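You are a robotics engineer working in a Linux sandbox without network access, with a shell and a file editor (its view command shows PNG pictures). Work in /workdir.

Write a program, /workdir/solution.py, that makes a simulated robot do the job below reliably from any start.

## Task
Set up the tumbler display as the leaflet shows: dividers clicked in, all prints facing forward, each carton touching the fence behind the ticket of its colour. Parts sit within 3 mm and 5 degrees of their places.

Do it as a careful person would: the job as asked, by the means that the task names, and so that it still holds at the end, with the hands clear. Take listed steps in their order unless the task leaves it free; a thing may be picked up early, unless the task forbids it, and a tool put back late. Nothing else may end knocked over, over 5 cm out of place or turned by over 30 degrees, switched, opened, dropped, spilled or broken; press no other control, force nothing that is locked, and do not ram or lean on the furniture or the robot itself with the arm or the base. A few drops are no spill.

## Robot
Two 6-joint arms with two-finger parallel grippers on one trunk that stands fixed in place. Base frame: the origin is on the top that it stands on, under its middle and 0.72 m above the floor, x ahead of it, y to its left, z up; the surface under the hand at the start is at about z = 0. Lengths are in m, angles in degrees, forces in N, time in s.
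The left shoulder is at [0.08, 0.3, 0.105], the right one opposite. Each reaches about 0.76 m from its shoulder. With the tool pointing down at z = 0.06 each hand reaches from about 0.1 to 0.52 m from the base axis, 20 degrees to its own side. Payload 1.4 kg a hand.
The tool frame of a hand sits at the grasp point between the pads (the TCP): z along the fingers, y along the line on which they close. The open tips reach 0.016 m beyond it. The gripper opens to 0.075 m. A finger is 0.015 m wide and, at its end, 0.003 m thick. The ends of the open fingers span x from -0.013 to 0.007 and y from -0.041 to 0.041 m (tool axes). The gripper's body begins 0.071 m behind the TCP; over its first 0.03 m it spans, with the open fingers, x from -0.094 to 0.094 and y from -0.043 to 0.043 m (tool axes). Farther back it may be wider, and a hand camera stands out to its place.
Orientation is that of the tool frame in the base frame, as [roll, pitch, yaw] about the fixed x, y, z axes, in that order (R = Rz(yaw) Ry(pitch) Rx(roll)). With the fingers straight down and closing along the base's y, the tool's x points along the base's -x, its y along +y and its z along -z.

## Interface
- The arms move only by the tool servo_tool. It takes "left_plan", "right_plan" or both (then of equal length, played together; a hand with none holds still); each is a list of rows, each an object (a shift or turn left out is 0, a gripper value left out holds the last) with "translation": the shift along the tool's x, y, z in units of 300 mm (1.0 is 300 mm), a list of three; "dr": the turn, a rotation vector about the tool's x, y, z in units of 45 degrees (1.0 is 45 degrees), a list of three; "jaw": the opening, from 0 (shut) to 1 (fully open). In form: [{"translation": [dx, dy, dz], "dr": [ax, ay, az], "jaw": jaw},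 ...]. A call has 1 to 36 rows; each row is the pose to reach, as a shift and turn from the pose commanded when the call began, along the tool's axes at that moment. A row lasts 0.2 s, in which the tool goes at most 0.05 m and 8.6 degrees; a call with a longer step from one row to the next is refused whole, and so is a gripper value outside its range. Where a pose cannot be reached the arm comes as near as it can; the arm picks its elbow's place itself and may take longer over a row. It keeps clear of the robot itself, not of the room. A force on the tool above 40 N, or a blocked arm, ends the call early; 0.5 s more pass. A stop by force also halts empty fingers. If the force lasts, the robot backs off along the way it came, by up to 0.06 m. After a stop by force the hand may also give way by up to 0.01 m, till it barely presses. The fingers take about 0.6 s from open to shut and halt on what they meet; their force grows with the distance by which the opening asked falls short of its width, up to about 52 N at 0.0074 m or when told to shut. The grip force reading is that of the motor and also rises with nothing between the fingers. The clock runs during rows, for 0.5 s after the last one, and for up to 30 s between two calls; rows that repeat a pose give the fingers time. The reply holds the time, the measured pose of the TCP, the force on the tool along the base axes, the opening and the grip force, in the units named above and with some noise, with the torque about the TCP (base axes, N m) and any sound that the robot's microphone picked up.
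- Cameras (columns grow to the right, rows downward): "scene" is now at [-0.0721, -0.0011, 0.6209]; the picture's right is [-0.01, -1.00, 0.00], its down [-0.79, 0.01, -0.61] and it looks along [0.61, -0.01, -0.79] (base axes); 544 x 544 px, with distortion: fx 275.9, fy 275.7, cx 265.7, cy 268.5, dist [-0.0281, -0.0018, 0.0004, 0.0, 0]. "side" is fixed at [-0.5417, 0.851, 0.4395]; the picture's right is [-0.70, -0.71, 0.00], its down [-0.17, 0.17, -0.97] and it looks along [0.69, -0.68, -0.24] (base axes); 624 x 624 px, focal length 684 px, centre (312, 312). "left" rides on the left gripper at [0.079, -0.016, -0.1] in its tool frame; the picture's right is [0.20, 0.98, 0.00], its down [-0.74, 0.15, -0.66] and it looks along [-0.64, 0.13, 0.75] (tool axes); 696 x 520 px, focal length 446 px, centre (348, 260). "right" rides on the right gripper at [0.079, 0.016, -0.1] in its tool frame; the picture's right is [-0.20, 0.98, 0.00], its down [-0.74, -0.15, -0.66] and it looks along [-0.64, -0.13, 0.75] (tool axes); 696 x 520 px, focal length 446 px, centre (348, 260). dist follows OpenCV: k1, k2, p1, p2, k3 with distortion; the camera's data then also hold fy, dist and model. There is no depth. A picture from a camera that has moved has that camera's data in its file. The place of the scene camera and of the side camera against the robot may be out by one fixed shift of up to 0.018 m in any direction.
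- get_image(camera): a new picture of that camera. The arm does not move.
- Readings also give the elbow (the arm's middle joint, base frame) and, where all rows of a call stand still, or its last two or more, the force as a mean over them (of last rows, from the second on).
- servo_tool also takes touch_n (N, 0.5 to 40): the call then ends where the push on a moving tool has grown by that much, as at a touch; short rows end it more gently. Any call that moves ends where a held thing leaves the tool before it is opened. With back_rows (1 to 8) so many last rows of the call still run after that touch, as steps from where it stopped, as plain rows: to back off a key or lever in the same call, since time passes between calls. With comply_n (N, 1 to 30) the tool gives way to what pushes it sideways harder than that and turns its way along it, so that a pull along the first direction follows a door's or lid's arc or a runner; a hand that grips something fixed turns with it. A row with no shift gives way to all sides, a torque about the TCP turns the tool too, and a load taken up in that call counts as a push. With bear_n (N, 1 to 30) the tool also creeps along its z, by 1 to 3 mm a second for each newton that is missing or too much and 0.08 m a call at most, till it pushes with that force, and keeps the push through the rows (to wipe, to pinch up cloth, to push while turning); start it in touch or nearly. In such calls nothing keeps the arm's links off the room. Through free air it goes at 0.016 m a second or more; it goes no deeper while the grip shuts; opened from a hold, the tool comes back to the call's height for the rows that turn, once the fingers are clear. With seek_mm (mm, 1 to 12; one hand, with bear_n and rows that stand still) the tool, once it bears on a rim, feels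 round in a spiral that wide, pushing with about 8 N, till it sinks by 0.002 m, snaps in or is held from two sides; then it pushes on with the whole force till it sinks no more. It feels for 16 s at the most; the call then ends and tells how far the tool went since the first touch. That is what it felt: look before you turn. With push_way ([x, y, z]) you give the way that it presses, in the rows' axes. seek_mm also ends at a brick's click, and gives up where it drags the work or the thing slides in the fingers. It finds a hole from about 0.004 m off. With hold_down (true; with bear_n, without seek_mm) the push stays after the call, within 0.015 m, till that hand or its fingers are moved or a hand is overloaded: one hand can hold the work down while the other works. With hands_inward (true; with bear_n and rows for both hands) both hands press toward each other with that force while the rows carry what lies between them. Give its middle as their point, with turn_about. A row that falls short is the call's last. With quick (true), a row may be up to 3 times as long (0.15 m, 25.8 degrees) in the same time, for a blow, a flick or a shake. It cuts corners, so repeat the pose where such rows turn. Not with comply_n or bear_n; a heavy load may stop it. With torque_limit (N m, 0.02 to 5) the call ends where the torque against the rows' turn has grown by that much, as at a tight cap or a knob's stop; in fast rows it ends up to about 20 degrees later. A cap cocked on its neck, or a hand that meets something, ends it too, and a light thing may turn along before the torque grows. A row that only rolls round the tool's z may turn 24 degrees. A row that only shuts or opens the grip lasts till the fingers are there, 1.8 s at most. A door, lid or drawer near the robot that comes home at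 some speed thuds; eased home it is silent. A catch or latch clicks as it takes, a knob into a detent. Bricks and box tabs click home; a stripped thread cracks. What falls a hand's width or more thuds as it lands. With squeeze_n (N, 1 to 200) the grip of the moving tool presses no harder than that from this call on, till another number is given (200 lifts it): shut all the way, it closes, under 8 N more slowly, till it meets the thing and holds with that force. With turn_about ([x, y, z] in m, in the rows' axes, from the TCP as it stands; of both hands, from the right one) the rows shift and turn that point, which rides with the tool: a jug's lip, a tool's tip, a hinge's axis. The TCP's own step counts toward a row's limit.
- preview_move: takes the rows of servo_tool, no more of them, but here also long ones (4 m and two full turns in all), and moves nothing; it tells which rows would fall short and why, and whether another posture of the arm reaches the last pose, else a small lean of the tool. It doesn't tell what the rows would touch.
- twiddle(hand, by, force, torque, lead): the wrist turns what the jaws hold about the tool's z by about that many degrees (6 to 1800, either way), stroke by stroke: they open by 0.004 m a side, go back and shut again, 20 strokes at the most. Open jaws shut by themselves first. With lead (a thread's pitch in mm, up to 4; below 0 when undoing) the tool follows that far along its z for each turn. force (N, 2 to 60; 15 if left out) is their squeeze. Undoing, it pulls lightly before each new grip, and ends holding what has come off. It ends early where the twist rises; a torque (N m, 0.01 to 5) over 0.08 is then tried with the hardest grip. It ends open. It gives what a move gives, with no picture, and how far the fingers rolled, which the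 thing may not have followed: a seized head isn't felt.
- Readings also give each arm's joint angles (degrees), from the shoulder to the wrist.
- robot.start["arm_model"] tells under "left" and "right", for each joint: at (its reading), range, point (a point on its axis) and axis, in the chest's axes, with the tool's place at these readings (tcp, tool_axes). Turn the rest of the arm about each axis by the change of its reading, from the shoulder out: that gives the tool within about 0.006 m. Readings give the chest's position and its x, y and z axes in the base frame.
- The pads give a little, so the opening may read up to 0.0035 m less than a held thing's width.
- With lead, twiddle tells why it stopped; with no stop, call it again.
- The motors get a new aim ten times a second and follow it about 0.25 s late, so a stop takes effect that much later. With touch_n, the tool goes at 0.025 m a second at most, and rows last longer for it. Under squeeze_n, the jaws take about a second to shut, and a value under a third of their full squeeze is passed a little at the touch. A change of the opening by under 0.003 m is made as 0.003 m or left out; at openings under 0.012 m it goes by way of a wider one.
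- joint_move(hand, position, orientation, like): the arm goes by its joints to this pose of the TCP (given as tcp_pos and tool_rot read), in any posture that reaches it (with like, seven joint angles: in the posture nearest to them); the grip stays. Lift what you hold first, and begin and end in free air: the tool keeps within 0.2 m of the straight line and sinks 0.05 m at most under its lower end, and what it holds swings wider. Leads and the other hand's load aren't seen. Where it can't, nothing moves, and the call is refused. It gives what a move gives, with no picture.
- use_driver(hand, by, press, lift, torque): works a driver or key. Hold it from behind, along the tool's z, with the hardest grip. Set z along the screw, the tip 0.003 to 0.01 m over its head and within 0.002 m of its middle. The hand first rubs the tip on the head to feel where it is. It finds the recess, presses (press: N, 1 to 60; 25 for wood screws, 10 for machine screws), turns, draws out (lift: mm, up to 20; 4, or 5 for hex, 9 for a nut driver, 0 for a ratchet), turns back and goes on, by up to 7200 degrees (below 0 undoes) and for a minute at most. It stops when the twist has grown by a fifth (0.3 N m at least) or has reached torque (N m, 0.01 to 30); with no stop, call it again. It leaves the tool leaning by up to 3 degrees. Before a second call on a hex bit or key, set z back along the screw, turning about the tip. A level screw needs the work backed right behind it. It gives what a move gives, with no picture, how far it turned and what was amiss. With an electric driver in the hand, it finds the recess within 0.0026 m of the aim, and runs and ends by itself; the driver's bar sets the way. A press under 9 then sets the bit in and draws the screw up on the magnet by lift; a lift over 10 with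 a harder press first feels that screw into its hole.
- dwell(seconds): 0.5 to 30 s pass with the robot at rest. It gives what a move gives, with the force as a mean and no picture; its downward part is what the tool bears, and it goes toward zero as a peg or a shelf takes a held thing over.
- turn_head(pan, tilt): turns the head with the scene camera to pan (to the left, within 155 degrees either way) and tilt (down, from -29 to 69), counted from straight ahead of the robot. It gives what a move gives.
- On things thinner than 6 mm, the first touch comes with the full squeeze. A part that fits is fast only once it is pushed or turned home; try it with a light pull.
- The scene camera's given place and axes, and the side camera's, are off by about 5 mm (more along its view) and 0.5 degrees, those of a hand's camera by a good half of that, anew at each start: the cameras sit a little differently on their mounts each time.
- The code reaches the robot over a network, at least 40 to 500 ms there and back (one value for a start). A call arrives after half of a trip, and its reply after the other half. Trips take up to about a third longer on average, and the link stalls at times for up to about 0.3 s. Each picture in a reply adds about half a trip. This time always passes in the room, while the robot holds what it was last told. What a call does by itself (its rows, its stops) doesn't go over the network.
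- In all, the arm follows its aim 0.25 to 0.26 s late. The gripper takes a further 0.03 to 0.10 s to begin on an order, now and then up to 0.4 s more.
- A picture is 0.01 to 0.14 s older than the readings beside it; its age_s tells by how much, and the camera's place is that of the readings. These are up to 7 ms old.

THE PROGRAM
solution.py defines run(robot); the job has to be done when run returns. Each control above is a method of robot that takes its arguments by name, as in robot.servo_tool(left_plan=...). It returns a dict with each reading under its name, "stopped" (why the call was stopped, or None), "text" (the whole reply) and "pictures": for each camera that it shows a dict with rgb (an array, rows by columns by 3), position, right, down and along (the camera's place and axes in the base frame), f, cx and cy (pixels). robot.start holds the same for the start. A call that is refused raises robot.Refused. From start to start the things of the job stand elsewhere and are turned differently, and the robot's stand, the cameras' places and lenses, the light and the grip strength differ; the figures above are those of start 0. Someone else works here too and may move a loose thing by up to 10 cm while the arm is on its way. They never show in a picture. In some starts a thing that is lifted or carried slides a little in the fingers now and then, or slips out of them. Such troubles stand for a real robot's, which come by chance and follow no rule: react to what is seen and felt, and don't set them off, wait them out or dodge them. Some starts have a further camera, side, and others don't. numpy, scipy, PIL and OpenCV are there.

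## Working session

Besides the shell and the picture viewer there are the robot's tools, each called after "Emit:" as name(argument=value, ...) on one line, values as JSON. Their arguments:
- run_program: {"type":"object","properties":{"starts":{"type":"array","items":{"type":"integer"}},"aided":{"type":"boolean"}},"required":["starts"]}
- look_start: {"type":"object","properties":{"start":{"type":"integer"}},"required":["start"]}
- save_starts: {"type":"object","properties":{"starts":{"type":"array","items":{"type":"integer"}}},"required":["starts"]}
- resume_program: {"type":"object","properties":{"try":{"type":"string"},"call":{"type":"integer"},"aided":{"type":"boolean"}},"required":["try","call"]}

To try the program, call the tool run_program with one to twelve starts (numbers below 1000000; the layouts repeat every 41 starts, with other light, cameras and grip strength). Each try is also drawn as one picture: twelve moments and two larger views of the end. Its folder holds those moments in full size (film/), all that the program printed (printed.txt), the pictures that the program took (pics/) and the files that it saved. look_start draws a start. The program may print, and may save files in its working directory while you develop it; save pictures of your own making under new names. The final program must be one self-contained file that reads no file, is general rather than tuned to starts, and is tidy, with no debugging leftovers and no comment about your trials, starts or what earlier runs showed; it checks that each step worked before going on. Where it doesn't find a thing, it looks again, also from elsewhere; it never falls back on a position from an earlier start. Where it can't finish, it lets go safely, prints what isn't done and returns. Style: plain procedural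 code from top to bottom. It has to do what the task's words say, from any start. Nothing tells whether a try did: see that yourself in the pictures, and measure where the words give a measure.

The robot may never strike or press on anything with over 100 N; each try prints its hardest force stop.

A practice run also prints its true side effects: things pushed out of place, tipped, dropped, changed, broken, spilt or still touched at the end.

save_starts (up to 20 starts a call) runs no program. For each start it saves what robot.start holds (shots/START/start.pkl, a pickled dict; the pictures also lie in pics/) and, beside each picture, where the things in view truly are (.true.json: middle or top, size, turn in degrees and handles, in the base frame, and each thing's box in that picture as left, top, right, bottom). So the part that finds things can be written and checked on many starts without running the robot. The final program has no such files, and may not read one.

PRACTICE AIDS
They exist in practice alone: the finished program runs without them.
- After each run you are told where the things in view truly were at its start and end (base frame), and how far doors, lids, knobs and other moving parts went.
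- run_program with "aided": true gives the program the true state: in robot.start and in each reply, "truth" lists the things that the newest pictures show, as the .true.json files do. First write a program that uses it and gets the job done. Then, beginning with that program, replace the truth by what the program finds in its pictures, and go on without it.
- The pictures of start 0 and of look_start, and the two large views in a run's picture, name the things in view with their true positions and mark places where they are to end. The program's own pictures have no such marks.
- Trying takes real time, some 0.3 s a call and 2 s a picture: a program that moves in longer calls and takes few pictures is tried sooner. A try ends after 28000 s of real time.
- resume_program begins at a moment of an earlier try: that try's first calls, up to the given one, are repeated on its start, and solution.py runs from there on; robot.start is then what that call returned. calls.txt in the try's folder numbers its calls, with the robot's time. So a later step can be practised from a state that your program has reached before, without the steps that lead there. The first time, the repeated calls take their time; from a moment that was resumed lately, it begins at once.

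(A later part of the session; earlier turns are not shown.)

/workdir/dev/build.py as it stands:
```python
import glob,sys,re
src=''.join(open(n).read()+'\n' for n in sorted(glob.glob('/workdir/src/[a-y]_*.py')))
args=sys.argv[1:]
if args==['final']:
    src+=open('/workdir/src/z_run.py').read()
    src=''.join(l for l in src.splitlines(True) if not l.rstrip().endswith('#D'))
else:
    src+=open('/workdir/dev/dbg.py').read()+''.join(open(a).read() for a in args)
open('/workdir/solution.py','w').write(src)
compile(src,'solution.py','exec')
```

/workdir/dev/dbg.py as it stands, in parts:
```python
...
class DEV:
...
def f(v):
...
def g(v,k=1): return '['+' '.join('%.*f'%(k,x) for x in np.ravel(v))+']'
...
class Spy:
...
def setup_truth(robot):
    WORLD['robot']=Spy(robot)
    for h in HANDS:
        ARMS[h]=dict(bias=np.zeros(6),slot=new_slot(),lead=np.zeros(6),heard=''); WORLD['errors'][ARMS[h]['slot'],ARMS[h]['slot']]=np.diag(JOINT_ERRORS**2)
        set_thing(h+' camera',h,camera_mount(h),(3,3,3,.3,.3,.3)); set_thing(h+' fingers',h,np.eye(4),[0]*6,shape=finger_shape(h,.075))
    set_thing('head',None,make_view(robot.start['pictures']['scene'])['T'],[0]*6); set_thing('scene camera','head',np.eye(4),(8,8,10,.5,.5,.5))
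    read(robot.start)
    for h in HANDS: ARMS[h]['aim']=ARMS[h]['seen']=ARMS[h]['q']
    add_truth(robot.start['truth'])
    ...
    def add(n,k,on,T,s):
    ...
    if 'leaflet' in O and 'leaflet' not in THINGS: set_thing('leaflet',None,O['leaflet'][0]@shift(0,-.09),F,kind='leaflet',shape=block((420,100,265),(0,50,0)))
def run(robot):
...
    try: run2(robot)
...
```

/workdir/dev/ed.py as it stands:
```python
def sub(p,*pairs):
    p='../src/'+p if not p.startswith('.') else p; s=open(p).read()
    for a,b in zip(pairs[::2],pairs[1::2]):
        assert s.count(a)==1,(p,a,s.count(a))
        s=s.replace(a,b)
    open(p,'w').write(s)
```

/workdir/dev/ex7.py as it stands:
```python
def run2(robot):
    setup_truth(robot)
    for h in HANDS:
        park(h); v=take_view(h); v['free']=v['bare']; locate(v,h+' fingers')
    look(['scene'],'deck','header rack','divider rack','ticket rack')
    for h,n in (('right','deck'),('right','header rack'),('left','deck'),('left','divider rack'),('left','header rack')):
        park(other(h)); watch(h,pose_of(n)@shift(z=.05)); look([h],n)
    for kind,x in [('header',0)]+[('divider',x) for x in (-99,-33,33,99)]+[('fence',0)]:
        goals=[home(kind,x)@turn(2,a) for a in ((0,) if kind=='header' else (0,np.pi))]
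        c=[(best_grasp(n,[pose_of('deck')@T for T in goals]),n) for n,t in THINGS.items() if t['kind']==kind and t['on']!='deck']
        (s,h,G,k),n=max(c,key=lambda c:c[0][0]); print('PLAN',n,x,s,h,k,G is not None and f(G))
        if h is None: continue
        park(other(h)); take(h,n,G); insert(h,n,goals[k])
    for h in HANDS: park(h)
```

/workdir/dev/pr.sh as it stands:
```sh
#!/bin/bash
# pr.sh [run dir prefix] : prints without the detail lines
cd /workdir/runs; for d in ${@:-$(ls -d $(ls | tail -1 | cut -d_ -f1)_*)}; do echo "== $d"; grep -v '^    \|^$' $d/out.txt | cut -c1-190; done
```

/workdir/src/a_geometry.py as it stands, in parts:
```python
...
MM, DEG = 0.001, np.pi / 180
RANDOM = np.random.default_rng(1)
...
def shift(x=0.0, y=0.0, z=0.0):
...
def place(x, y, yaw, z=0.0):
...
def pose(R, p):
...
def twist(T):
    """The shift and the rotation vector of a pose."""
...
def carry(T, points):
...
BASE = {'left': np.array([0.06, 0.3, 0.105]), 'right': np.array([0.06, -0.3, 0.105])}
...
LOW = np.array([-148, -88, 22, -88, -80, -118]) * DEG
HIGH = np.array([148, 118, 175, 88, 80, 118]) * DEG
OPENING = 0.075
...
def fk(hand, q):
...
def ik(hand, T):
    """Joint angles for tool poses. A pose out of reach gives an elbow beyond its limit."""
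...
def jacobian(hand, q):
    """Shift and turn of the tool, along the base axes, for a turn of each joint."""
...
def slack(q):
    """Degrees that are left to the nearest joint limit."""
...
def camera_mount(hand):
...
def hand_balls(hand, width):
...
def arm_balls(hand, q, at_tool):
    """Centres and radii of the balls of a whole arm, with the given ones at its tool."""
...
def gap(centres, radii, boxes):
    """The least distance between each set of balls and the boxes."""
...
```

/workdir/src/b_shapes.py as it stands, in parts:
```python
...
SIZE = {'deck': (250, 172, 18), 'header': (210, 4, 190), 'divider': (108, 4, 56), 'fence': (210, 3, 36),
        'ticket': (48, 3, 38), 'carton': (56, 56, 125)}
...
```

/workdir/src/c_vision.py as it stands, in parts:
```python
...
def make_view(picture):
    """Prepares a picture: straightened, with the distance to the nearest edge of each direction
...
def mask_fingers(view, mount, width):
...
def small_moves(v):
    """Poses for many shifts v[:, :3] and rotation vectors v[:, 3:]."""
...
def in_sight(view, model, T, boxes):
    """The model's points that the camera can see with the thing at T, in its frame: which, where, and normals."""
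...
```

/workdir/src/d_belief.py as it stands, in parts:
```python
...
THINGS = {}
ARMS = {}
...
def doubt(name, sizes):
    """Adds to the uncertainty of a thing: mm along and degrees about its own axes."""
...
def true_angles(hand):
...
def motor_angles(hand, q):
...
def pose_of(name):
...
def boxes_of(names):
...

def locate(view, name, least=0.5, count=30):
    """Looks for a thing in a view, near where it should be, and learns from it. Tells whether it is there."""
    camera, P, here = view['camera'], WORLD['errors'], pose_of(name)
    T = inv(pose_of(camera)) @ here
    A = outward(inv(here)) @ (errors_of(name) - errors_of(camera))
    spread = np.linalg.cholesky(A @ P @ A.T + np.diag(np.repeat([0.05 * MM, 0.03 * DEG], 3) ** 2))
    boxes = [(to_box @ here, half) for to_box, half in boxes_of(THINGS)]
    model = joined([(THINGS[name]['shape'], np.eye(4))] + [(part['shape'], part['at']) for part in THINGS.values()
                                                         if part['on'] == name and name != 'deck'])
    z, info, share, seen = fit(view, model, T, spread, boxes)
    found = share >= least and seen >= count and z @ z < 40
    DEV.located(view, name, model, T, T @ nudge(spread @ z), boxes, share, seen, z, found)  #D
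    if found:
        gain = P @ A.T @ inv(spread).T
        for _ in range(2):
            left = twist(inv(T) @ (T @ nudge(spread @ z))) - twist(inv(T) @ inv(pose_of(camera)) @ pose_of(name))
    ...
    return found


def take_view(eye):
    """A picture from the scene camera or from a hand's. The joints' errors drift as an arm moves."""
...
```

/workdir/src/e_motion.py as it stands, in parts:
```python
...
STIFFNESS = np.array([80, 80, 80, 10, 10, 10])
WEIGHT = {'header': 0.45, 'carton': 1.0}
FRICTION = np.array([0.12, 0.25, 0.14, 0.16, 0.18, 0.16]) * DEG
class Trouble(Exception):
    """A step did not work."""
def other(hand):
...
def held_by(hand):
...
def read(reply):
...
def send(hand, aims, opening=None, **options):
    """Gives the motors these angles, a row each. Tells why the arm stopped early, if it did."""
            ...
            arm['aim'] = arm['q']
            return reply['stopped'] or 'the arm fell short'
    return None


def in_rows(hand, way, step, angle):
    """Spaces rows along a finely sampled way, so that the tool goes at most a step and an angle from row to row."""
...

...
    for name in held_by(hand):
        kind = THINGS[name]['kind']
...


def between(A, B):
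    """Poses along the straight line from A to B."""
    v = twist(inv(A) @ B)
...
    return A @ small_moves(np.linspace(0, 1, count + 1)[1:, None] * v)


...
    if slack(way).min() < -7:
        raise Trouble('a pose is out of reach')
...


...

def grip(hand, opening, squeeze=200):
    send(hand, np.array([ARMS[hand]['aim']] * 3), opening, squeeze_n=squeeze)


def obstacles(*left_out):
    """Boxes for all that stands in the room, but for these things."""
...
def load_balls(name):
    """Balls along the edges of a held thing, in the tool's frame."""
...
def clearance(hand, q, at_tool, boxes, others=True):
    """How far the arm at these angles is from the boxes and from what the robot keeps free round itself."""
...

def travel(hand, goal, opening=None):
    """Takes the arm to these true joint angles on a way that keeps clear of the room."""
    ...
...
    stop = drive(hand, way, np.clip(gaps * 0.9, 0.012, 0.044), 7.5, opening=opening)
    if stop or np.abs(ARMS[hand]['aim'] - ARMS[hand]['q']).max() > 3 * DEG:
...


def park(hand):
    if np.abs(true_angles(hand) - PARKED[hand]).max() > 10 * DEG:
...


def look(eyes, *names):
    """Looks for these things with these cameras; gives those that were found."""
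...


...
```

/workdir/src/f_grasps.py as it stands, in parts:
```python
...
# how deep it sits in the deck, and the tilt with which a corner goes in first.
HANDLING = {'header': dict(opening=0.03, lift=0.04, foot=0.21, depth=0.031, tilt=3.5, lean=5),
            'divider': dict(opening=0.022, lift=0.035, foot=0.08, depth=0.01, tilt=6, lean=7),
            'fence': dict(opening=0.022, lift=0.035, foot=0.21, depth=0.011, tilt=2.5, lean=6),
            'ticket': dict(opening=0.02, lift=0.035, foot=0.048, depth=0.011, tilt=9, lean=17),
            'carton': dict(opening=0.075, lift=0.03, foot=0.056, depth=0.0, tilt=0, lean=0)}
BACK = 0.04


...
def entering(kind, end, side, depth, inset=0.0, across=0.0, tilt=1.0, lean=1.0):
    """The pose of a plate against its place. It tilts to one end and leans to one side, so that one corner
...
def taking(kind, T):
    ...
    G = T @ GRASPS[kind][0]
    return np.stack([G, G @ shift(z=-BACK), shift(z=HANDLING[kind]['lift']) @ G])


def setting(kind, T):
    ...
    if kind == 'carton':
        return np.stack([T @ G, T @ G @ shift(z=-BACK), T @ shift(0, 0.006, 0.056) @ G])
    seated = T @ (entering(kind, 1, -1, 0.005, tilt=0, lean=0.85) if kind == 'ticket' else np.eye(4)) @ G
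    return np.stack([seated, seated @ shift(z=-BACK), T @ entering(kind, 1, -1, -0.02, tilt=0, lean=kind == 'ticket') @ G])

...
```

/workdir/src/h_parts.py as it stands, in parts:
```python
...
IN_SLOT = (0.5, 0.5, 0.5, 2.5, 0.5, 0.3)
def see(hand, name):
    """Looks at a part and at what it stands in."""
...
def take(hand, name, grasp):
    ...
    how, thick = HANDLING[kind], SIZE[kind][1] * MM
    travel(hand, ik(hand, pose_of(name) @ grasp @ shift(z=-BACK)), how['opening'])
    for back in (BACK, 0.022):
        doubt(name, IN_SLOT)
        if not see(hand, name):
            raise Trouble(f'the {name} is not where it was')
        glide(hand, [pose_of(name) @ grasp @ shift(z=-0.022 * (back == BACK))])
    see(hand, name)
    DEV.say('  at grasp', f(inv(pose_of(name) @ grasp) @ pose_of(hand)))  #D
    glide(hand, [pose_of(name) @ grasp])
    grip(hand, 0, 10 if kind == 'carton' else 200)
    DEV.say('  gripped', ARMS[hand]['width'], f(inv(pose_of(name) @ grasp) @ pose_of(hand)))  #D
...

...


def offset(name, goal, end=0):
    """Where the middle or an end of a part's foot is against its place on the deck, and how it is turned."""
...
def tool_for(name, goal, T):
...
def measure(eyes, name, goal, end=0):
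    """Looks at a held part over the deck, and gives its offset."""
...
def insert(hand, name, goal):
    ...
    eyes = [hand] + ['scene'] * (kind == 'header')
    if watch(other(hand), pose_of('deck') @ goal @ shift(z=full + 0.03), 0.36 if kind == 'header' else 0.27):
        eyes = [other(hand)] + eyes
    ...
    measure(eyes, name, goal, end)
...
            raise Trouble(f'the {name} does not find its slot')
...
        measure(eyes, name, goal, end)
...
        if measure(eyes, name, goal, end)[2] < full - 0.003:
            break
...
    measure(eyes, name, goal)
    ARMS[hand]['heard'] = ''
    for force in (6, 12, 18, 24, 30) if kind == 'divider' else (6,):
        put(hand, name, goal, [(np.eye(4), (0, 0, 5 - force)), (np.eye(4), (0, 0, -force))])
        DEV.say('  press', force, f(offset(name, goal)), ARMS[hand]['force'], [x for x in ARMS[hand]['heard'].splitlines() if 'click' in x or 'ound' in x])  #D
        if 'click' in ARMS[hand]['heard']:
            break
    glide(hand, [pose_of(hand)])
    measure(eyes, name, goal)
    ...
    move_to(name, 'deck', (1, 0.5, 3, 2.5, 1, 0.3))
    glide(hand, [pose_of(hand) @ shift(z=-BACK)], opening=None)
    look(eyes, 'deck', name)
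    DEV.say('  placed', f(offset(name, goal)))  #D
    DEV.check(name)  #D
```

Emit:
run_program(starts=[1], aided=true)

```text
start 1: the program ran to its end; ended at 136 s after 87 calls; force stops 0; side effects: lane divider is still touched; picture: runs/019_start1/film.png
truly, at the start (base frame, m): display deck middle [0.335, -0.071, 0.019], turned -161.0 degrees; front fence middle [0.388, 0.2, 0.023], turned -90.0 degrees; header board middle [0.434, 0.2, 0.1], turned -90.0 degrees; little tumbler carton middle [0.461, -0.337, 0.063], turned 72.0 degrees; yellow price ticket middle [0.22, -0.38, 0.024], turned -90.0 degrees; little tumbler carton middle [0.437, -0.45, 0.063], turned -19.0 degrees; pink price ticket middle [0.22, -0.442, 0.024], turned -90.0 degrees; little tumbler carton middle [0.34, -0.303, 0.063], turned 85.0 degrees; blue price ticket middle [0.22, -0.318, 0.024], turned -90.0 degrees; lane divider middle [0.26, 0.23, 0.034], turned -90.0 degrees; lane divider middle [0.26, 0.19, 0.034], turned -90.0 degrees; lane divider middle [0.26, 0.15, 0.034], turned -90.0 degrees; lane divider middle [0.26, 0.11, 0.034], turned -90.0 degrees; leaflet middle [0.634, -0.163, 0.133], turned -87.0 degrees; tumbler shipping case middle [0.65, 0.41, 0.068], turned -87.0 degrees
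truly, at the end (base frame, m): display deck middle [0.335, -0.071, 0.019], turned -161.0 degrees; front fence middle [0.388, 0.2, 0.023], turned -90.0 degrees; header board middle [0.358, -0.139, 0.102], turned -161.0 degrees; little tumbler carton middle [0.461, -0.337, 0.063], turned 72.0 degrees; yellow price ticket middle [0.22, -0.38, 0.024], turned -90.0 degrees; little tumbler carton middle [0.437, -0.45, 0.063], turned -19.0 degrees; pink price ticket middle [0.22, -0.442, 0.024], turned -90.0 degrees; little tumbler carton middle [0.34, -0.303, 0.063], turned 85.0 degrees; blue price ticket middle [0.22, -0.318, 0.024], turned -90.0 degrees; lane divider middle [0.26, 0.23, 0.034], turned -90.0 degrees; lane divider middle [0.26, 0.19, 0.034], turned -90.0 degrees; lane divider middle [0.26, 0.15, 0.034], turned -90.0 degrees; lane divider middle [0.432, -0.047, 0.051], turned -161.0 degrees; leaflet middle [0.634, -0.163, 0.133], turned -87.0 degrees













































































































































































































































































































































































































































































































































































































































































































































































































































































































































































































































































































































































































































































































































































































































































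




















































































































































































































































































































































































































































































































































































































































































































































































































































































































































































































































































































.
```

```bash
cd /workdir/dev; sed -i "s/grep -v '^    '/grep -v '^    \\\\|^$'/" pr.sh; ./pr.sh | head -100
```

```text
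== 019_start1
PLAN header 0 0.7479591836734694 right 0 [75.0 -0.0 160.0 | -155.9 0.0 90.0]
  at grasp [0.9 0.5 -2.0 | -0.0 -0.1 -0.2]
  gripped 0.0032 [2.2 -1.1 1.8 | 0.2 -0.0 0.1]
  ways [47.5 45.2 37.6 35.3] 1 -1
  offset [-6.3 1.7 42.3 | 4.9 3.6 0.4] sd [0.4 0.4 0.5 | 0.2 0.2 0.2] [-0.1 -0.2 -1.4]
  TRUE header in deck [-0.6 62.6 163.0] believed [-0.1 64.6 161.4] tilt 6 yaw 1 [0.062, 0.264]
  offset [-4.9 1.1 28.4 | 4.6 3.5 0.2] sd [0.6 0.6 0.9 | 0.2 0.2 0.2] [-0.5 -0.2  1.8]
  TRUE header in deck [0.9 64.2 148.0] believed [1.1 64.8 147.3] tilt 5 yaw 1 [0.048, 0.249]
  offset [0.1 1.2 15.7 | 5.0 4.1 -0.0] sd [0.6 0.6 0.9 | 0.2 0.2 0.2] [ 1.4  1.1 -1.7]
  TRUE header in deck [6.0 63.5 137.0] believed [7.2 64.6 135.7] tilt 6 yaw 1 [0.035, 0.238]
  offset [0.1 0.3 -2.9 | 0.1 -0.0 -0.2] sd [0.8 1.0 0.9 | 0.3 0.2 0.2] [-1.  -0.1  0.1]
  TRUE header in deck [-0.6 72.1 111.0] believed [0.0 72.0 110.1] tilt 0 yaw 0 [0.016, 0.207]
  press 6 [8.3 0.5 -15.5 | 0.3 -2.2 -0.1] [3.  3.5 3.3] []
  offset [1.0 -0.4 -10.3 | -0.1 0.1 -0.2] sd [0.8 1.1 0.9 | 0.3 0.2 0.2] [-0.2  0.3 -1.3]
  TRUE header in deck [0.4 71.8 104.0] believed [1.1 71.7 102.7] tilt 0 yaw 0 [0.008, 0.199]
  placed [0.8 -0.1 -12.4 | -0.2 -0.1 -0.4]
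  TRUE header in deck [0.4 71.8 102.0] believed [0.7 72.2 100.6] tilt 0 yaw 0 [0.007, 0.197]
PLAN divider 0 -99 0.9081632653061225 left 0 [0.0 0.0 40.0 | 0.0 150.0 0.0]
  at grasp [1.2 1.3 -0.6 | -0.1 0.0 0.0]
  gripped 0.0032 [0.4 -1.9 0.1 | 0.4 0.1 -0.1]
  ways [23.3 23.4 1.6 1.7] -1 -1
  offset [2.4 -1.3 43.3 | 4.8 -6.0 -0.1] sd [0.6 0.2 0.7 | 0.3 0.7 0.3] [-1.   0.8 -1.2]
  TRUE divider 0 in deck [-95.4 8.5 83.0] believed [-95.1 7.3 83.2] tilt 8 yaw 91 [0.05, 0.116]
  offset [2.0 3.2 17.7 | 4.9 -5.4 0.0] sd [0.6 0.2 0.6 | 0.2 0.6 0.2] [ 0.7 -1.5  0. ]
  TRUE divider 0 in deck [-99.9 7.9 57.0] believed [-99.6 7.2 57.2] tilt 7 yaw 91 [0.023, 0.09]
  offset [4.0 3.6 10.5 | 5.7 -7.4 -0.2] sd [0.6 0.2 0.6 | 0.2 0.6 0.2] [ 1.2 -2.2  1.1]
  TRUE divider 0 in deck [-99.5 8.9 51.0] believed [-99.4 8.0 51.3] tilt 10 yaw 91 [0.016, 0.086]
  offset [2.9 4.6 16.2 | 4.7 -5.9 -0.2] sd [0.6 0.2 0.6 | 0.2 0.6 0.2] [-4.9  2.9 -1.7]
  TRUE divider 0 in deck [-100.8 8.3 56.0] believed [-101.0 7.8 56.1] tilt 8 yaw 90 [0.022, 0.089]
  offset [3.2 5.6 10.5 | 5.9 -7.6 -0.3] sd [0.6 0.2 0.6 | 0.2 0.6 0.2] [ 2.1 -1.7  1.8]
  TRUE divider 0 in deck [-101.1 7.3 51.0] believed [-101.3 7.1 51.3] tilt 9 yaw 91 [0.016, 0.086]
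  offset [2.5 6.7 16.9 | 5.0 -5.6 -0.3] sd [0.6 0.2 0.6 | 0.2 0.6 0.2] [-1.7  1.1 -0.9]
  TRUE divider 0 in deck [-103.0 8.0 56.0] believed [-102.9 7.5 56.6] tilt 8 yaw 90 [0.023, 0.09]
  offset [4.4 4.4 10.2 | 6.0 -7.9 -0.4] sd [0.6 0.2 0.6 | 0.2 0.6 0.2] [ 1.5 -2.6  0.7]
  TRUE divider 0 in deck [-99.5 8.9 51.0] believed [-100.0 8.2 51.2] tilt 10 yaw 90 [0.016, 0.086]
Traceback (most recent call last):
  File "solution.py", line 1069, in run
  File "solution.py", line 1085, in run2
  File "solution.py", line 968, in insert
<run_path>.Trouble: the divider 0 does not find its slot
CRASH
.
```

```bash
cd /workdir/dev; python3 - <<'E'
from ed import sub
s=open('dbg.py').read(); s=s[:s.index('def run(robot)')]+'''def run(robot):
    import traceback,sys
    old=sys.stdout; sys.stdout=open('out.txt','w',buffering=1)
    try: run2(robot)
    except Exception: traceback.print_exc(file=sys.stdout); print('CRASH'); old.write(traceback.format_exc()[-200:])
    finally: pickle.dump(DEV.log,open('log.pkl','wb')); sys.stdout=old
'''
open('dbg.py','w').write(s)
s=open('../src/e_motion.py').read()
a,b=s.index('def drive('),s.index('def grip(')
s=s[:a]+'''def drive(hand, way, step=0.008, angle=3, pushes=0, **options):
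    """Takes the arm through true joint angles. The soft joints' aim leads by their friction and by their load:
    what the hand holds, and the pushes that it is to give (forces, and torques about the origin)."""
    arm, tools = ARMS[hand], fk(hand, way)
    pushes = pushes + np.zeros((len(way), 6))
    for name in held_by(hand):
        kind = THINGS[name]['kind']
        middle = (tools @ THINGS[name]['at'] @ shift(z=SIZE[kind][2] * MM / 2))[:, :3, 3]
        pushes += np.c_[0 * middle + (0, 0, 1), np.cross(middle, (0, 0, 1))] * WEIGHT.get(kind, 0)
    pushes[:, 3:] -= np.cross(tools[:, :3, 3], pushes[:, :3])
    way = motor_angles(hand, way) + np.einsum('nij,ni->nj', jacobian(hand, way), pushes) / STIFFNESS
    aims = [arm['aim']]
    for before, now in zip(np.vstack([arm['aim'] - FRICTION * arm['lead'], way]), way):
        arm['lead'] = np.clip(arm['lead'] + (now - before) / (0.06 * DEG), -1, 1)
        aims.append(np.clip(now + FRICTION * arm['lead'], LOW - 6 * DEG * (np.arange(6) % 2 == 0), HIGH + 1.5 * DEG))
    return send(hand, in_rows(hand, np.array(aims), step, angle), **options)


def between(A, B):
    """Poses along the straight line from A to B."""
    v = twist(inv(A) @ B)
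    count = int(max(norm(v[:3]) / (4 * MM), norm(v[3:]) / DEG)) + 3
    return A @ small_moves(np.linspace(0, 1, count + 1)[1:, None] * v)


def glide(hand, goals, step=0.008, pushes=None, **options):
    """Takes the tool along straight lines through these poses, each with its push. With pushes, the first
    pose is where it should be already."""
    if pushes is None:
        goals, pushes = [pose_of(hand)] + goals, np.zeros((len(goals) + 1, 6))
    lines = [between(A, B) for A, B in zip(goals, goals[1:])]
    way = ik(hand, np.concatenate(lines))
    if slack(way).min() < -7:
        raise Trouble('a pose is out of reach')
    pushes = np.vstack([np.linspace(a, b, len(line) + 1)[1:] for a, b, line in zip(pushes, pushes[1:], lines)])
    return drive(hand, way, step, pushes=pushes, **options)


def push(force, T):
    """A force along the axes of the frame T at its origin, as a force and a torque about the base frame's."""
    force = T[:3, :3] @ force
    return np.r_[force, np.cross(T[:3, 3], force)]


'''+s[b:]
s=s.replace("stop = drive(hand, way, np.clip(gaps * 0.9, 0.012, 0.044), 7.5, opening=opening)","stop = drive(hand, way, np.clip(gaps * 0.9, 0.012, 0.044), 7.5, opening=opening)")
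open('../src/e_motion.py','w').write(s)
s=open('../src/h_parts.py').read()
a,b=s.index('def put('),s.index('def offset(')
s=s[:a]+'''def put(hand, name, goal, stages, end=0, step=0.003):
    """Takes a held part through stages against its place on the deck: a pose each, and the force (N)
    with which the middle or an end of its foot is to push there."""
    foot = pose_of('deck') @ goal @ shift(end * HANDLING[THINGS[name]['kind']]['foot'] / 2)
    return glide(hand, [tool_for(name, goal, T) for T, _ in stages], step, [push(force, foot) for _, force in stages], angle=1.2)


'''+s[b:]
a,b=s.index('    for reach in (0.003'),s.index('    glide(hand, [pose_of(hand)])')
s=s[:a]+'''    caught = entering(kind, end, side, 0.006, -0.001), (end * 2, 0, -1.5)
    for back, force in ((0.002, 2.5), (0.0035, 3.5), (0.002, 5), (0.005, 4), (0, 0)):
        if not force:
            raise Trouble(f'the {name} does not find its slot')
        glide(hand, [tool_for(name, goal, entering(kind, end, side, -0.006, 0.005, -back))], 0.005)
        measure(eyes, name, goal, end)
        put(hand, name, goal, [(entering(kind, end, side, -0.005, 0.005, -back), (0, 0, 0)),
                               (entering(kind, end, side, 0.001, 0.005, -back), (0, 0, -0.6 * force)),
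                               (entering(kind, end, side, 0.001, 0.005, 0.002), (0, side * force, -0.6 * force)),
                               (entering(kind, end, side, 0.005, 0.005, 0), (0, 0, -0.6 * force)), caught], end)
        if measure(eyes, name, goal, end)[2] < full - 0.003:
            break
    put(hand, name, goal, [caught, (entering(kind, end, side, 0.006, -0.001, lean=0), caught[1]),
                           (entering(kind, end, side, 0.008, -0.001, tilt=0, lean=0), caught[1]), (np.eye(4), (0, 0, -2))], end)
    measure(eyes, name, goal)
    ARMS[hand]['heard'] = ''
    for force in (6, 12, 18, 24, 30) if kind == 'divider' else (6,):
        put(hand, name, goal, [(np.eye(4), (0, 0, force - 4.0 - force * 1.0 + (6 - force) * 1.0 + 2)), (np.eye(4), (0, 0, -force))])
        DEV.say('  press', force, f(offset(name, goal)), ARMS[hand]['force'], [x for x in ARMS[hand]['heard'].splitlines() if 'click' in x or 'ound' in x])  #D
        if 'click' in ARMS[hand]['heard']:
            break
'''.replace("force - 4.0 - force * 1.0 + (6 - force) * 1.0 + 2","5 - force")+s[b:]
open('../src/h_parts.py','w').write(s)
sub('f_grasps.py',"depth=0.02, tilt=3.5, lean=5","depth=0.031, tilt=3.5, lean=5","depth=0.012, tilt=2.5","depth=0.011, tilt=2.5","depth=0.012, tilt=9","depth=0.011, tilt=9","depth=0.01, tilt=6, lean=5","depth=0.01, tilt=6, lean=7")
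E
sed -i 's/printed.txt/out.txt/' pr.sh; python3 build.py ex7.py
```

```text
(no output)
```

Emit:
run_program(starts=[1], aided=true)

```text
start 1: the program ran to its end; ended at 90 s after 54 calls; force stops 0; side effects: none; picture: runs/020_start1/film.png
truly, at the start (base frame, m): display deck middle [0.335, -0.071, 0.019], turned -161.0 degrees; front fence middle [0.388, 0.2, 0.023], turned -90.0 degrees; header board middle [0.434, 0.2, 0.1], turned -90.0 degrees; little tumbler carton middle [0.461, -0.337, 0.063], turned 72.0 degrees; yellow price ticket middle [0.22, -0.38, 0.024], turned -90.0 degrees; little tumbler carton middle [0.437, -0.45, 0.063], turned -19.0 degrees; pink price ticket middle [0.22, -0.442, 0.024], turned -90.0 degrees; little tumbler carton middle [0.34, -0.303, 0.063], turned 85.0 degrees; blue price ticket middle [0.22, -0.318, 0.024], turned -90.0 degrees; lane divider middle [0.26, 0.23, 0.034], turned -90.0 degrees; lane divider middle [0.26, 0.19, 0.034], turned -90.0 degrees; lane divider middle [0.26, 0.15, 0.034], turned -90.0 degrees; lane divider middle [0.26, 0.11, 0.034], turned -90.0 degrees; leaflet middle [0.634, -0.163, 0.133], turned -87.0 degrees; tumbler shipping case middle [0.65, 0.41, 0.068], turned -87.0 degrees
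truly, at the end (base frame, m): display deck middle [0.335, -0.071, 0.019], turned -161.0 degrees; front fence middle [0.388, 0.2, 0.023], turned -90.0 degrees; header board middle [0.359, -0.139, 0.102], turned -161.0 degrees; little tumbler carton middle [0.461, -0.337, 0.063], turned 72.0 degrees; yellow price ticket middle [0.22, -0.38, 0.024], turned -90.0 degrees; little tumbler carton middle [0.437, -0.45, 0.063], turned -19.0 degrees; pink price ticket middle [0.22, -0.442, 0.024], turned -90.0 degrees; little tumbler carton middle [0.34, -0.303, 0.063], turned 85.0 degrees; blue price ticket middle [0.22, -0.318, 0.024], turned -90.0 degrees; lane divider middle [0.26, 0.23, 0.034], turned -90.0 degrees; lane divider middle [0.26, 0.19, 0.034], turned -90.0 degrees; lane divider middle [0.26, 0.15, 0.034], turned -90.0 degrees; lane divider middle [0.26, 0.11, 0.034], turned -90.0 degrees; leaflet middle [0.634, -0.163, 0.133], turned -87.0 degrees
nd, PARKED[hand])
    ~~~~~~^^^^^^^^^^^^^^^^^^^^
  File "solution.py", line 744, in travel
    raise Trouble('there is no clear way for the arm')
<run_path>.Trouble: there is no clear way for the arm
```

```bash
cd /workdir/dev; ./pr.sh | sed 's/ sd \[[^]]*\]//' | head -120
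```

```text
== 020_start1
PLAN header 0 0.7479591836734694 right 0 [75.0 -0.0 160.0 | -155.9 0.0 90.0]
  at grasp [2.1 0.5 -1.5 | 0.2 0.1 0.2]
  gripped 0.0032 [0.2 -0.4 0.2 | -0.1 -0.0 -0.0]
  ways [47.1 44.6 37.0 34.7] 1 -1
  offset [-7.7 0.9 53.9 | 4.8 3.9 0.9] [-1.4  0.2  0. ]
  TRUE header in deck [-0.6 62.6 163.0] believed [-0.8 63.1 162.5] tilt 6 yaw 2 [0.061, 0.264]
  offset [-5.0 2.7 37.2 | 5.2 3.7 0.0] [ 0.7 -0.6  0.4]
  TRUE header in deck [1.3 65.1 145.0] believed [1.3 65.8 145.4] tilt 6 yaw 1 [0.044, 0.246]
  offset [0.6 0.5 22.3 | 5.0 3.5 -0.0] [ 4.2  1.1 -1. ]
  TRUE header in deck [6.0 63.5 131.0] believed [6.5 64.0 130.1] tilt 6 yaw 1 [0.03, 0.232]
  offset [0.6 -0.2 -0.1 | 0.0 0.4 -0.3] [1.1 2.2 2.4]
  TRUE header in deck [0.7 72.7 103.0] believed [1.3 71.7 101.9] tilt 0 yaw 0 [0.007, 0.199]
  press 6 [4.0 -1.1 -6.5 | -0.2 -1.2 0.1] [-2.3  1.8  2.5] []
  offset [-0.6 -0.7 -1.4 | -0.6 -0.1 -0.4] [-1.3 -0.4  1. ]
  TRUE header in deck [-1.5 72.4 102.0] believed [-0.7 72.3 100.6] tilt 0 yaw 0 [0.007, 0.197]
  placed [-0.8 0.1 -0.9 | -0.0 -0.1 -0.6]
  TRUE header in deck [-0.6 72.1 102.0] believed [-1.0 72.2 101.1] tilt 0 yaw 0 [0.007, 0.197]
PLAN divider 0 -99 0.9081632653061225 left 0 [0.0 0.0 40.0 | 0.0 150.0 0.0]
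Traceback (most recent call last):
  File "solution.py", line 1072, in run
  File "solution.py", line 1087, in run2
  File "solution.py", line 754, in park
  File "solution.py", line 744, in travel
<run_path>.Trouble: there is no clear way for the arm
CRASH
```

```bash
cd /workdir/dev; python3 - <<'E'
from ed import sub
s=open('../src/e_motion.py').read()
a,b=s.index('def travel('),s.index('def park(')
s=s[:a]+'''def find_way(hand, start, goal, at_tool, boxes):
    """A way between two sets of joint angles that keeps clear of the room, and how clear it is all along."""
    need = min(0.015, *(clearance(hand, np.array([start, goal]), at_tool, boxes) - 0.003))
    marks = np.r_[np.linspace(0, 1, 10)[1:] ** 2, np.linspace(1, 2, 9)[1:], 3 - np.linspace(1, 0, 10)[1:] ** 2]
    blend = np.maximum(0, 1 - np.abs(marks[:, None] - np.arange(4)))
    for scatters in ((0, 25, 15, 8, 30, 12, 6), (50, 30, 15, 8, 20, 10, 4), (70, 40, 25, 12, 30, 15, 6)) * 2:
        best = np.linspace(start, goal, 4)
        for attempt, scatter in enumerate(scatters):
            ways = np.repeat(best[None], 70 if scatter else 1, 0)
            noise = RANDOM.normal(size=(len(ways) - 1, 2, 6)) * 0.6 + RANDOM.normal(size=(len(ways) - 1, 1, 6)) * 0.8
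            ways[1:, 1:3] = np.clip(ways[1:, 1:3] + noise * scatter * DEG * (0.5, 0.8, 0.8, 1, 0.6, 0.6),
                                    LOW + 6 * DEG, HIGH - 6 * DEG)
            gaps = clearance(hand, blend @ ways, at_tool, boxes)
            lengths = norm(np.diff(blend @ ways, axis=1, prepend=ways[:, :1]), axis=-1)
            risk = 2500 * np.maximum(0, 0.045 - gaps) ** 2 + 2000 * np.maximum(0, need + 0.001 - gaps)
            best = ways[(lengths * (1 + risk) + 0.02 * risk).sum(1).argmin()]
            way = np.vstack([np.linspace(a, b, 40, endpoint=False) for a, b in zip(best, best[1:])] + [goal])
            gaps = clearance(hand, way, at_tool, boxes)
            if gaps.min() >= need and (attempt >= 3 or gaps[20:-20].min() > min(0.03, need + 0.012)):
                DEV.say('    travel', hand, attempt, 'gap', g(gaps[[0, 30, 60, 90, -1]] / MM, 0), g(gaps.min() / MM), g(goal / DEG, 0))  #D
                return way, gaps
    DEV.say('  no way', hand, g(gaps[::10] / MM, 0), g(start / DEG, 0), g(goal / DEG, 0))  #D
    raise Trouble('there is no clear way for the arm')


def travel(hand, goal, opening=None):
    """Takes the arm to these true joint angles."""
    at_tool = np.vstack([hand_balls(hand, max(ARMS[hand]['width'], opening or 0))]
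                        + [load_balls(name) for name in held_by(hand)])
    for _ in range(3):
        way, gaps = find_way(hand, true_angles(hand), goal, at_tool, obstacles() + boxes_of(held_by(other(hand))))
        stop = drive(hand, way, np.clip(gaps * 0.9, 0.012, 0.044), 7.5, opening=opening)
        if not stop and np.abs(ARMS[hand]['aim'] - ARMS[hand]['q']).max() < 4 * DEG:
            return
        ARMS[hand]['aim'] = ARMS[hand]['q']
        if stop and stop != SHORT:
            break
    raise Trouble(stop or SHORT)


'''+s[b:]
s=s.replace("reply['stopped'] or 'the arm fell short'","reply['stopped'] or SHORT").replace("WEIGHT =","SHORT = 'the arm did not get there'\nWEIGHT =")
open('../src/e_motion.py','w').write(s)
sub('f_grasps.py',"BACK = 0.04\n","BACK = {'header': 0.07, 'divider': 0.045, 'fence': 0.04, 'ticket': 0.035, 'carton': 0.05}\n",
"G, G @ shift(z=-BACK), shift","G, G @ shift(z=-BACK[kind]), shift","T @ G @ shift(z=-BACK), T","T @ G @ shift(z=-BACK[kind]), T","seated @ shift(z=-BACK)","seated @ shift(z=-BACK[kind])")
sub('h_parts.py',"""grasp @ shift(z=-BACK)), how['opening'])
    for back in (BACK, 0.022):
        doubt(name, IN_SLOT)
        if not see(hand, name):
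            raise Trouble(f'the {name} is not where it was')
        glide(hand, [pose_of(name) @ grasp @ shift(z=-0.022 * (back == BACK))])
    see(hand, name)
    DEV.say('  at grasp', f(inv(pose_of(name) @ grasp) @ pose_of(hand)))  #D
    glide(hand, [pose_of(name) @ grasp])
""","""grasp @ shift(z=-BACK[kind])), how['opening'])
    doubt(name, IN_SLOT)
    for back in (BACK[kind], BACK[kind] / 2):
        if not see(hand, name):
            raise Trouble(f'the {name} is not where it was')
        glide(hand, [pose_of(name) @ grasp @ shift(z=-back * k) for k in (0.9, 0.5 * (back == BACK[kind]))])
""","    glide(hand, [pose_of(hand) @ shift(z=-BACK)], opening=None)\n    look(eyes, 'deck', name)\n","    glide(hand, [pose_of(hand) @ shift(z=-BACK[kind])])\n    look(eyes, 'deck', name)\n    park(other(hand))\n")
E
python3 build.py ex7.py
```

```text
(no output)
```

Emit:
run_program(starts=[1], aided=true)

```text
start 1: the program ran to its end; ended at 123 s after 71 calls; force stops 0; side effects: lane divider is still touched; picture: runs/021_start1/film.png
truly, at the start (base frame, m): display deck middle [0.335, -0.071, 0.019], turned -161.0 degrees; front fence middle [0.388, 0.2, 0.023], turned -90.0 degrees; header board middle [0.434, 0.2, 0.1], turned -90.0 degrees; little tumbler carton middle [0.461, -0.337, 0.063], turned 72.0 degrees; yellow price ticket middle [0.22, -0.38, 0.024], turned -90.0 degrees; little tumbler carton middle [0.437, -0.45, 0.063], turned -19.0 degrees; pink price ticket middle [0.22, -0.442, 0.024], turned -90.0 degrees; little tumbler carton middle [0.34, -0.303, 0.063], turned 85.0 degrees; blue price ticket middle [0.22, -0.318, 0.024], turned -90.0 degrees; lane divider middle [0.26, 0.23, 0.034], turned -90.0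 degrees; lane divider middle [0.26, 0.19, 0.034], turned -90.0 degrees; lane divider middle [0.26, 0.15, 0.034], turned -90.0 degrees; lane divider middle [0.26, 0.11, 0.034], turned -90.0 degrees; leaflet middle [0.634, -0.163, 0.133], turned -87.0 degrees; tumbler shipping case middle [0.65, 0.41, 0.068], turned -87.0 degrees
truly, at the end (base frame, m): display deck middle [0.335, -0.071, 0.019], turned -161.0 degrees; front fence middle [0.388, 0.2, 0.023], turned -90.0 degrees; header board middle [0.359, -0.14, 0.102], turned -161.0 degrees; little tumbler carton middle [0.461, -0.337, 0.063], turned 72.0 degrees; yellow price ticket middle [0.22, -0.38, 0.024], turned -90.0 degrees; little tumbler carton middle [0.437, -0.45, 0.063], turned -19.0 degrees; pink price ticket middle [0.22, -0.442, 0.024], turned -90.0 degrees; little tumbler carton middle [0.34, -0.303, 0.063], turned 85.0 degrees; blue price ticket middle [0.22, -0.318, 0.024], turned -90.0 degrees; lane divider middle [0.26, 0.23, 0.034], turned -90.0 degrees; lane divider middle [0.26, 0.19, 0.034], turned -90.0 degrees; lane divider middle [0.26, 0.15, 0.034], turned -90.0 degrees; lane divider middle [0.43, -0.04, 0.084], turned -160.0 degrees; leaflet middle [0.634, -0.163, 0.133], turned -87.0 degrees
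e, goal, end)
    ~~~~~~~^^^^^^^^^^^^^^^^^^^^^^^
  File "solution.py", line 955, in measure
    raise Trouble(f'the {thing} is not where it was')
<run_path>.Trouble: the divider 0 is not where it was
```

```bash
cd /workdir/dev; ./pr.sh | sed 's/ sd \[[^]]*\]//' | tail -n +15 | head -120
```

```text
  TRUE header in deck [-0.6 72.1 102.0] believed [-0.2 72.0 101.6] tilt 0 yaw 0 [0.007, 0.197]
  placed [0.0 -0.3 0.1 | 0.1 0.1 -0.5]
  TRUE header in deck [-0.2 73.1 102.0] believed [0.2 71.6 102.1] tilt 0 yaw 0 [0.007, 0.197]
PLAN divider 0 -99 0.9081632653061225 left 0 [0.0 0.0 40.0 | 0.0 150.0 0.0]
  gripped 0.0032 [0.0 -1.1 0.5 | 0.6 -0.1 -0.3]
  ways [23.5 23.5 0.6 0.9] -1 -1
  offset [9.4 0.6 14.1 | 5.9 -8.6 -0.8] [-1.8  0.5 -0.8]
  TRUE divider 0 in deck [-97.0 7.0 84.0] believed [-95.9 12.7 55.5] tilt 9 yaw 90 [0.05, 0.117]
Traceback (most recent call last):
  File "solution.py", line 1081, in run
  File "solution.py", line 1096, in run2
  File "solution.py", line 982, in insert
  File "solution.py", line 955, in measure
<run_path>.Trouble: the divider 0 is not where it was
CRASH
```

```bash
cd /workdir/dev; grep -A40 'PLAN divider' ../runs/021_start1/out.txt | grep '  v' | cut -c1-110; python3 mv.py 021_start1 32 33 34 35 36 37
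```

```text
    v30 left  divider rack ok 0.90/377 z=2.6 [-2.6 -2.5 -1.0 | -0.9 -0.0 0.5]
    v30 left  divider 0 ok 0.88/80 z=0.4 [-0.1 -0.2 -0.2 | -0.2 -0.1 -0.1]
    v31 left  divider rack ok 0.88/358 z=1.9 [0.7 1.4 0.2 | 0.0 -0.1 0.3]
    v31 left  divider 0 ok 0.89/97 z=0.4 [0.1 -0.0 0.1 | -0.0 -0.1 -0.0]
    v32 left  divider 0 ok 0.89/58 z=0.4 [1.2 0.2 -0.0 | -0.0 0.1 -0.0]
    v33 right deck ok 0.72/289 z=1.4 [2.1 1.4 -4.8 | 0.5 -0.2 0.6]
    v33 right divider 0 ok 0.72/31 z=3.4 [-1.4 -9.7 -15.0 | -1.7 -0.8 -0.4]
    v34 left  deck ok 0.64/111 z=3.1 [3.3 -5.4 -4.9 | -1.2 -0.6 -0.0]
    v34 left  divider 0 MISS 0.26/57 z=1.8 [1.2 0.3 6.9 | -0.0 1.4 0.0]
    v35 right deck ok 0.69/284 z=0.4 [-0.0 -0.1 -0.1 | -0.0 -0.0 0.0]
    v35 right divider 0 MISS 0.64/19 z=0.9 [-0.0 0.3 0.9 | -0.3 -0.4 0.1]
    v36 left  deck ok 0.59/128 z=1.6 [2.1 0.6 -0.2 | 0.1 -0.1 -0.3]
    v36 left  divider 0 MISS 0.32/54 z=2.0 [0.2 0.5 6.7 | -0.1 3.2 0.2]
    v37 right deck ok 0.71/292 z=0.3 [-0.0 -0.1 -0.2 | -0.0 -0.0 0.0]
    v37 right divider 0 MISS 0.71/24 z=1.3 [0.3 -0.2 -10.2 | -0.6 -1.4 0.1]
    v38 left  deck ok 0.56/134 z=0.4 [0.1 0.3 -0.2 | 0.0 -0.0 -0.0]
    v38 left  divider 0 MISS 0.40/56 z=2.5 [2.7 0.8 16.9 | 0.8 -2.0 0.2]
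```

View /workdir/pics/a.png

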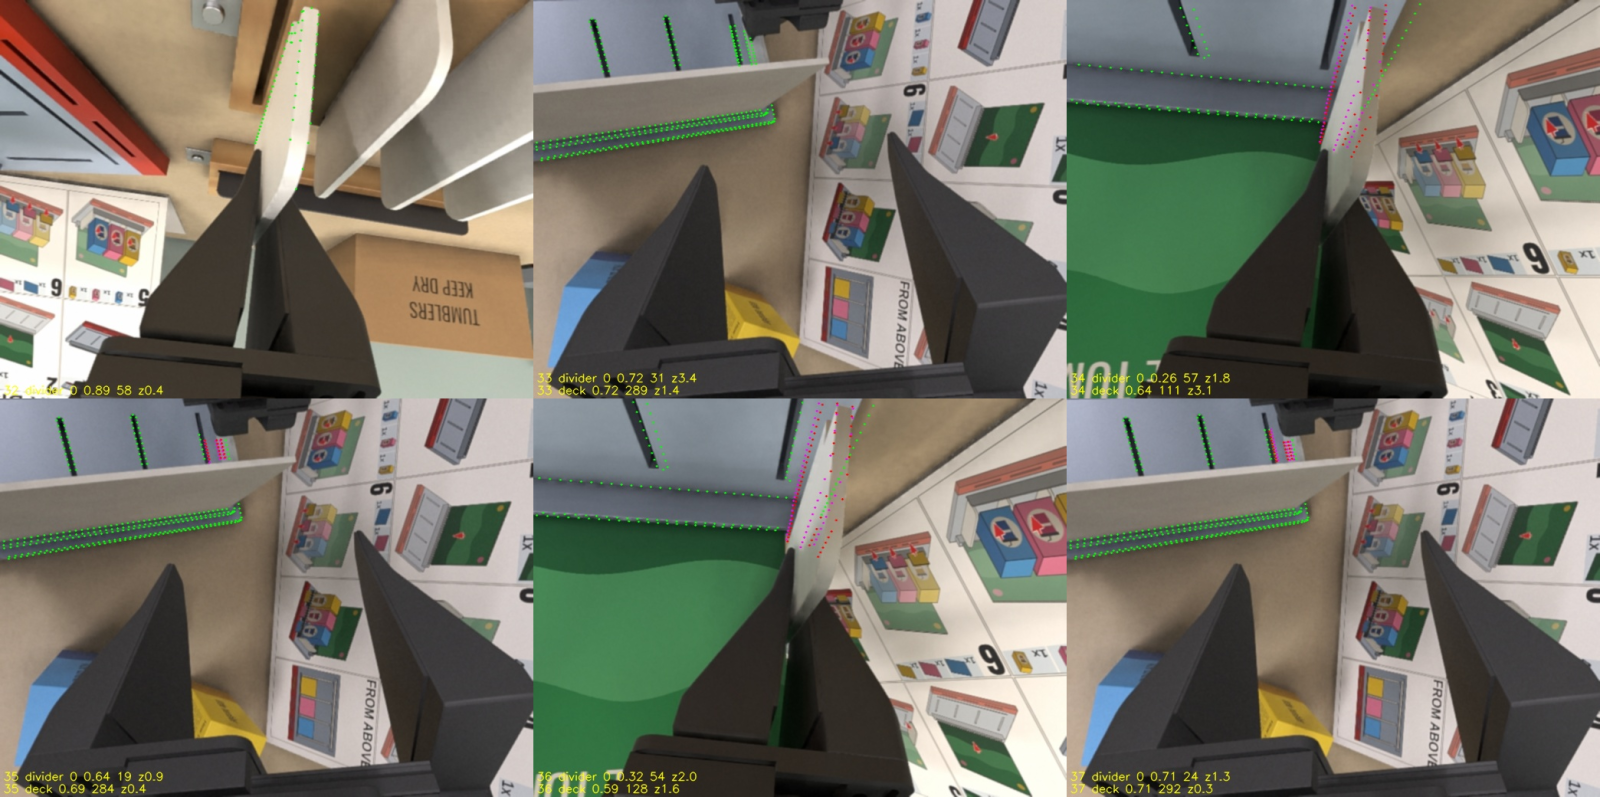

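```bash
cd /workdir/dev; python3 - <<'E'
from ed import sub
s=open('../src/e_motion.py').read()
a=s.index('def look(')
s=s[:a].rstrip()+'\n'
open('../src/e_motion.py','w').write(s)
open('../src/f_looking.py','w').write('''# ---------------------------------------------------------------- looking at things


def look(eyes, *names):
    """Looks for these things with these cameras, the best view of each first; gives those that were found."""
    views, found = [take_view(eye) for eye in eyes], set()
    for name in names:
        for view in sorted(views, key=lambda view: blur(view, pose_of(view['camera']), name, boxes_of(THINGS))):
            if locate(view, name):
                found.add(name)
    return found


def blur(view, camera, name, boxes, balls=None):
    """About how many mm a thing's pose stays in doubt after a picture from a camera at this pose."""
    here, model = pose_of(name), THINGS[name]['shape']
    T = inv(camera) @ here
    some = {key: model[key][::1 + len(model['points']) // 300] for key in ('points', 'ways')}
    k, uv, normals = in_sight(view, some, T, [(to_box @ here, half) for to_box, half in boxes])
    points = carry(T, some['points'][k])
    if balls is not None:
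        centres, rays = carry(inv(camera), balls[0]), points / norm(points, axis=1)[:, None]
        along = np.clip(rays @ centres.T, 0, norm(points, axis=1)[:, None])
        free = (norm(along[..., None] * rays[:, None] - centres, axis=-1) > balls[1] + 0.005).all(1)
        points, normals = points[free], normals[free]
    a = np.c_[normals, -(normals * points[:, :2]).sum(1) / points[:, 2]] * view['K'][0, 0] / points[:, 2:] * MM
    J = np.c_[a, np.cross(points - T[:3, 3], a) / 0.06]
    return np.trace(inv(J.T @ J / (1 + len(J) / 150) + np.eye(6) / 100)) ** 0.5 + 0.2 * len(some['points']) / (len(J) + 5)


def watch(hand, *names):
    """Takes a hand to where its camera has a good, safe view of these things. Tells whether there is such a place."""
    target = carry(pose_of(names[0]), THINGS[names[0]]['shape']['points']).mean(0)[None]
    q = RANDOM.uniform(LOW + 10 * DEG, HIGH - 10 * DEG, (60000, 6))
    q[:, 0] = np.arctan2(*(target[0] - BASE[hand])[1::-1]) + RANDOM.uniform(-1, 1, len(q))
    q[:, 3] = np.clip(RANDOM.uniform(90, 210, len(q)) * DEG - q[:, 1] - q[:, 2], LOW[3] + 0.15, HIGH[3] - 0.15)
    x, y, z = carry(inv(fk(hand, q) @ camera_mount(hand)), target)[:, 0].T
    q = q[(np.abs(x) < 0.45 * z) & (np.abs(y + 0.2 * z) < 0.3 * z) & (z > 0.16) & (z < 0.5)][:2500]
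    q = q[clearance(hand, q, hand_balls(hand, OPENING), obstacles() + boxes_of(held_by(other(hand)))) > 0.04][:200]
    view = {'K': ARMS[hand]['K'], 'free': np.pad(np.full((480, 656), 9.0), 20)}
    mask_fingers(view, camera_mount(hand), OPENING)
    balls = arm_balls(other(hand), true_angles(other(hand)), hand_balls(other(hand), ARMS[other(hand)]['width']))
    boxes = [b for b in boxes_of(THINGS) if gap(target[None], 0, [b]) < 0.2]
    costs = [sum(blur(view, camera, name, boxes, balls) for name in names) for camera in fk(hand, q) @ camera_mount(hand)]
    costs += 0.15 * norm(q - true_angles(hand), axis=1)
    DEV.say('    watch', hand, names, len(q), g(np.sort(costs)[:3], 2))  #D
    if len(q):
        travel(hand, q[np.argmin(costs)], OPENING)
    return len(q) > 0

''')
import os; os.rename('../src/f_grasps.py','../src/g_grasps.py')
sub('h_parts.py',"watch(other(hand), pose_of('deck') @ goal @ shift(z=full + 0.03), 0.36 if kind == 'header' else 0.27)","watch(other(hand), name, 'deck')")
sub('d_belief.py',"least=0.5, count=30","least=0.55, count=40")
sub('./dbg.py',"heard='');","heard='',K=make_view(robot.start['pictures'][h])['K']);")
sub('./ex7.py',"watch(h,pose_of(n)@shift(z=.05))","watch(h,n)")
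E
python3 build.py ex7.py
```

```text
(no output)
```

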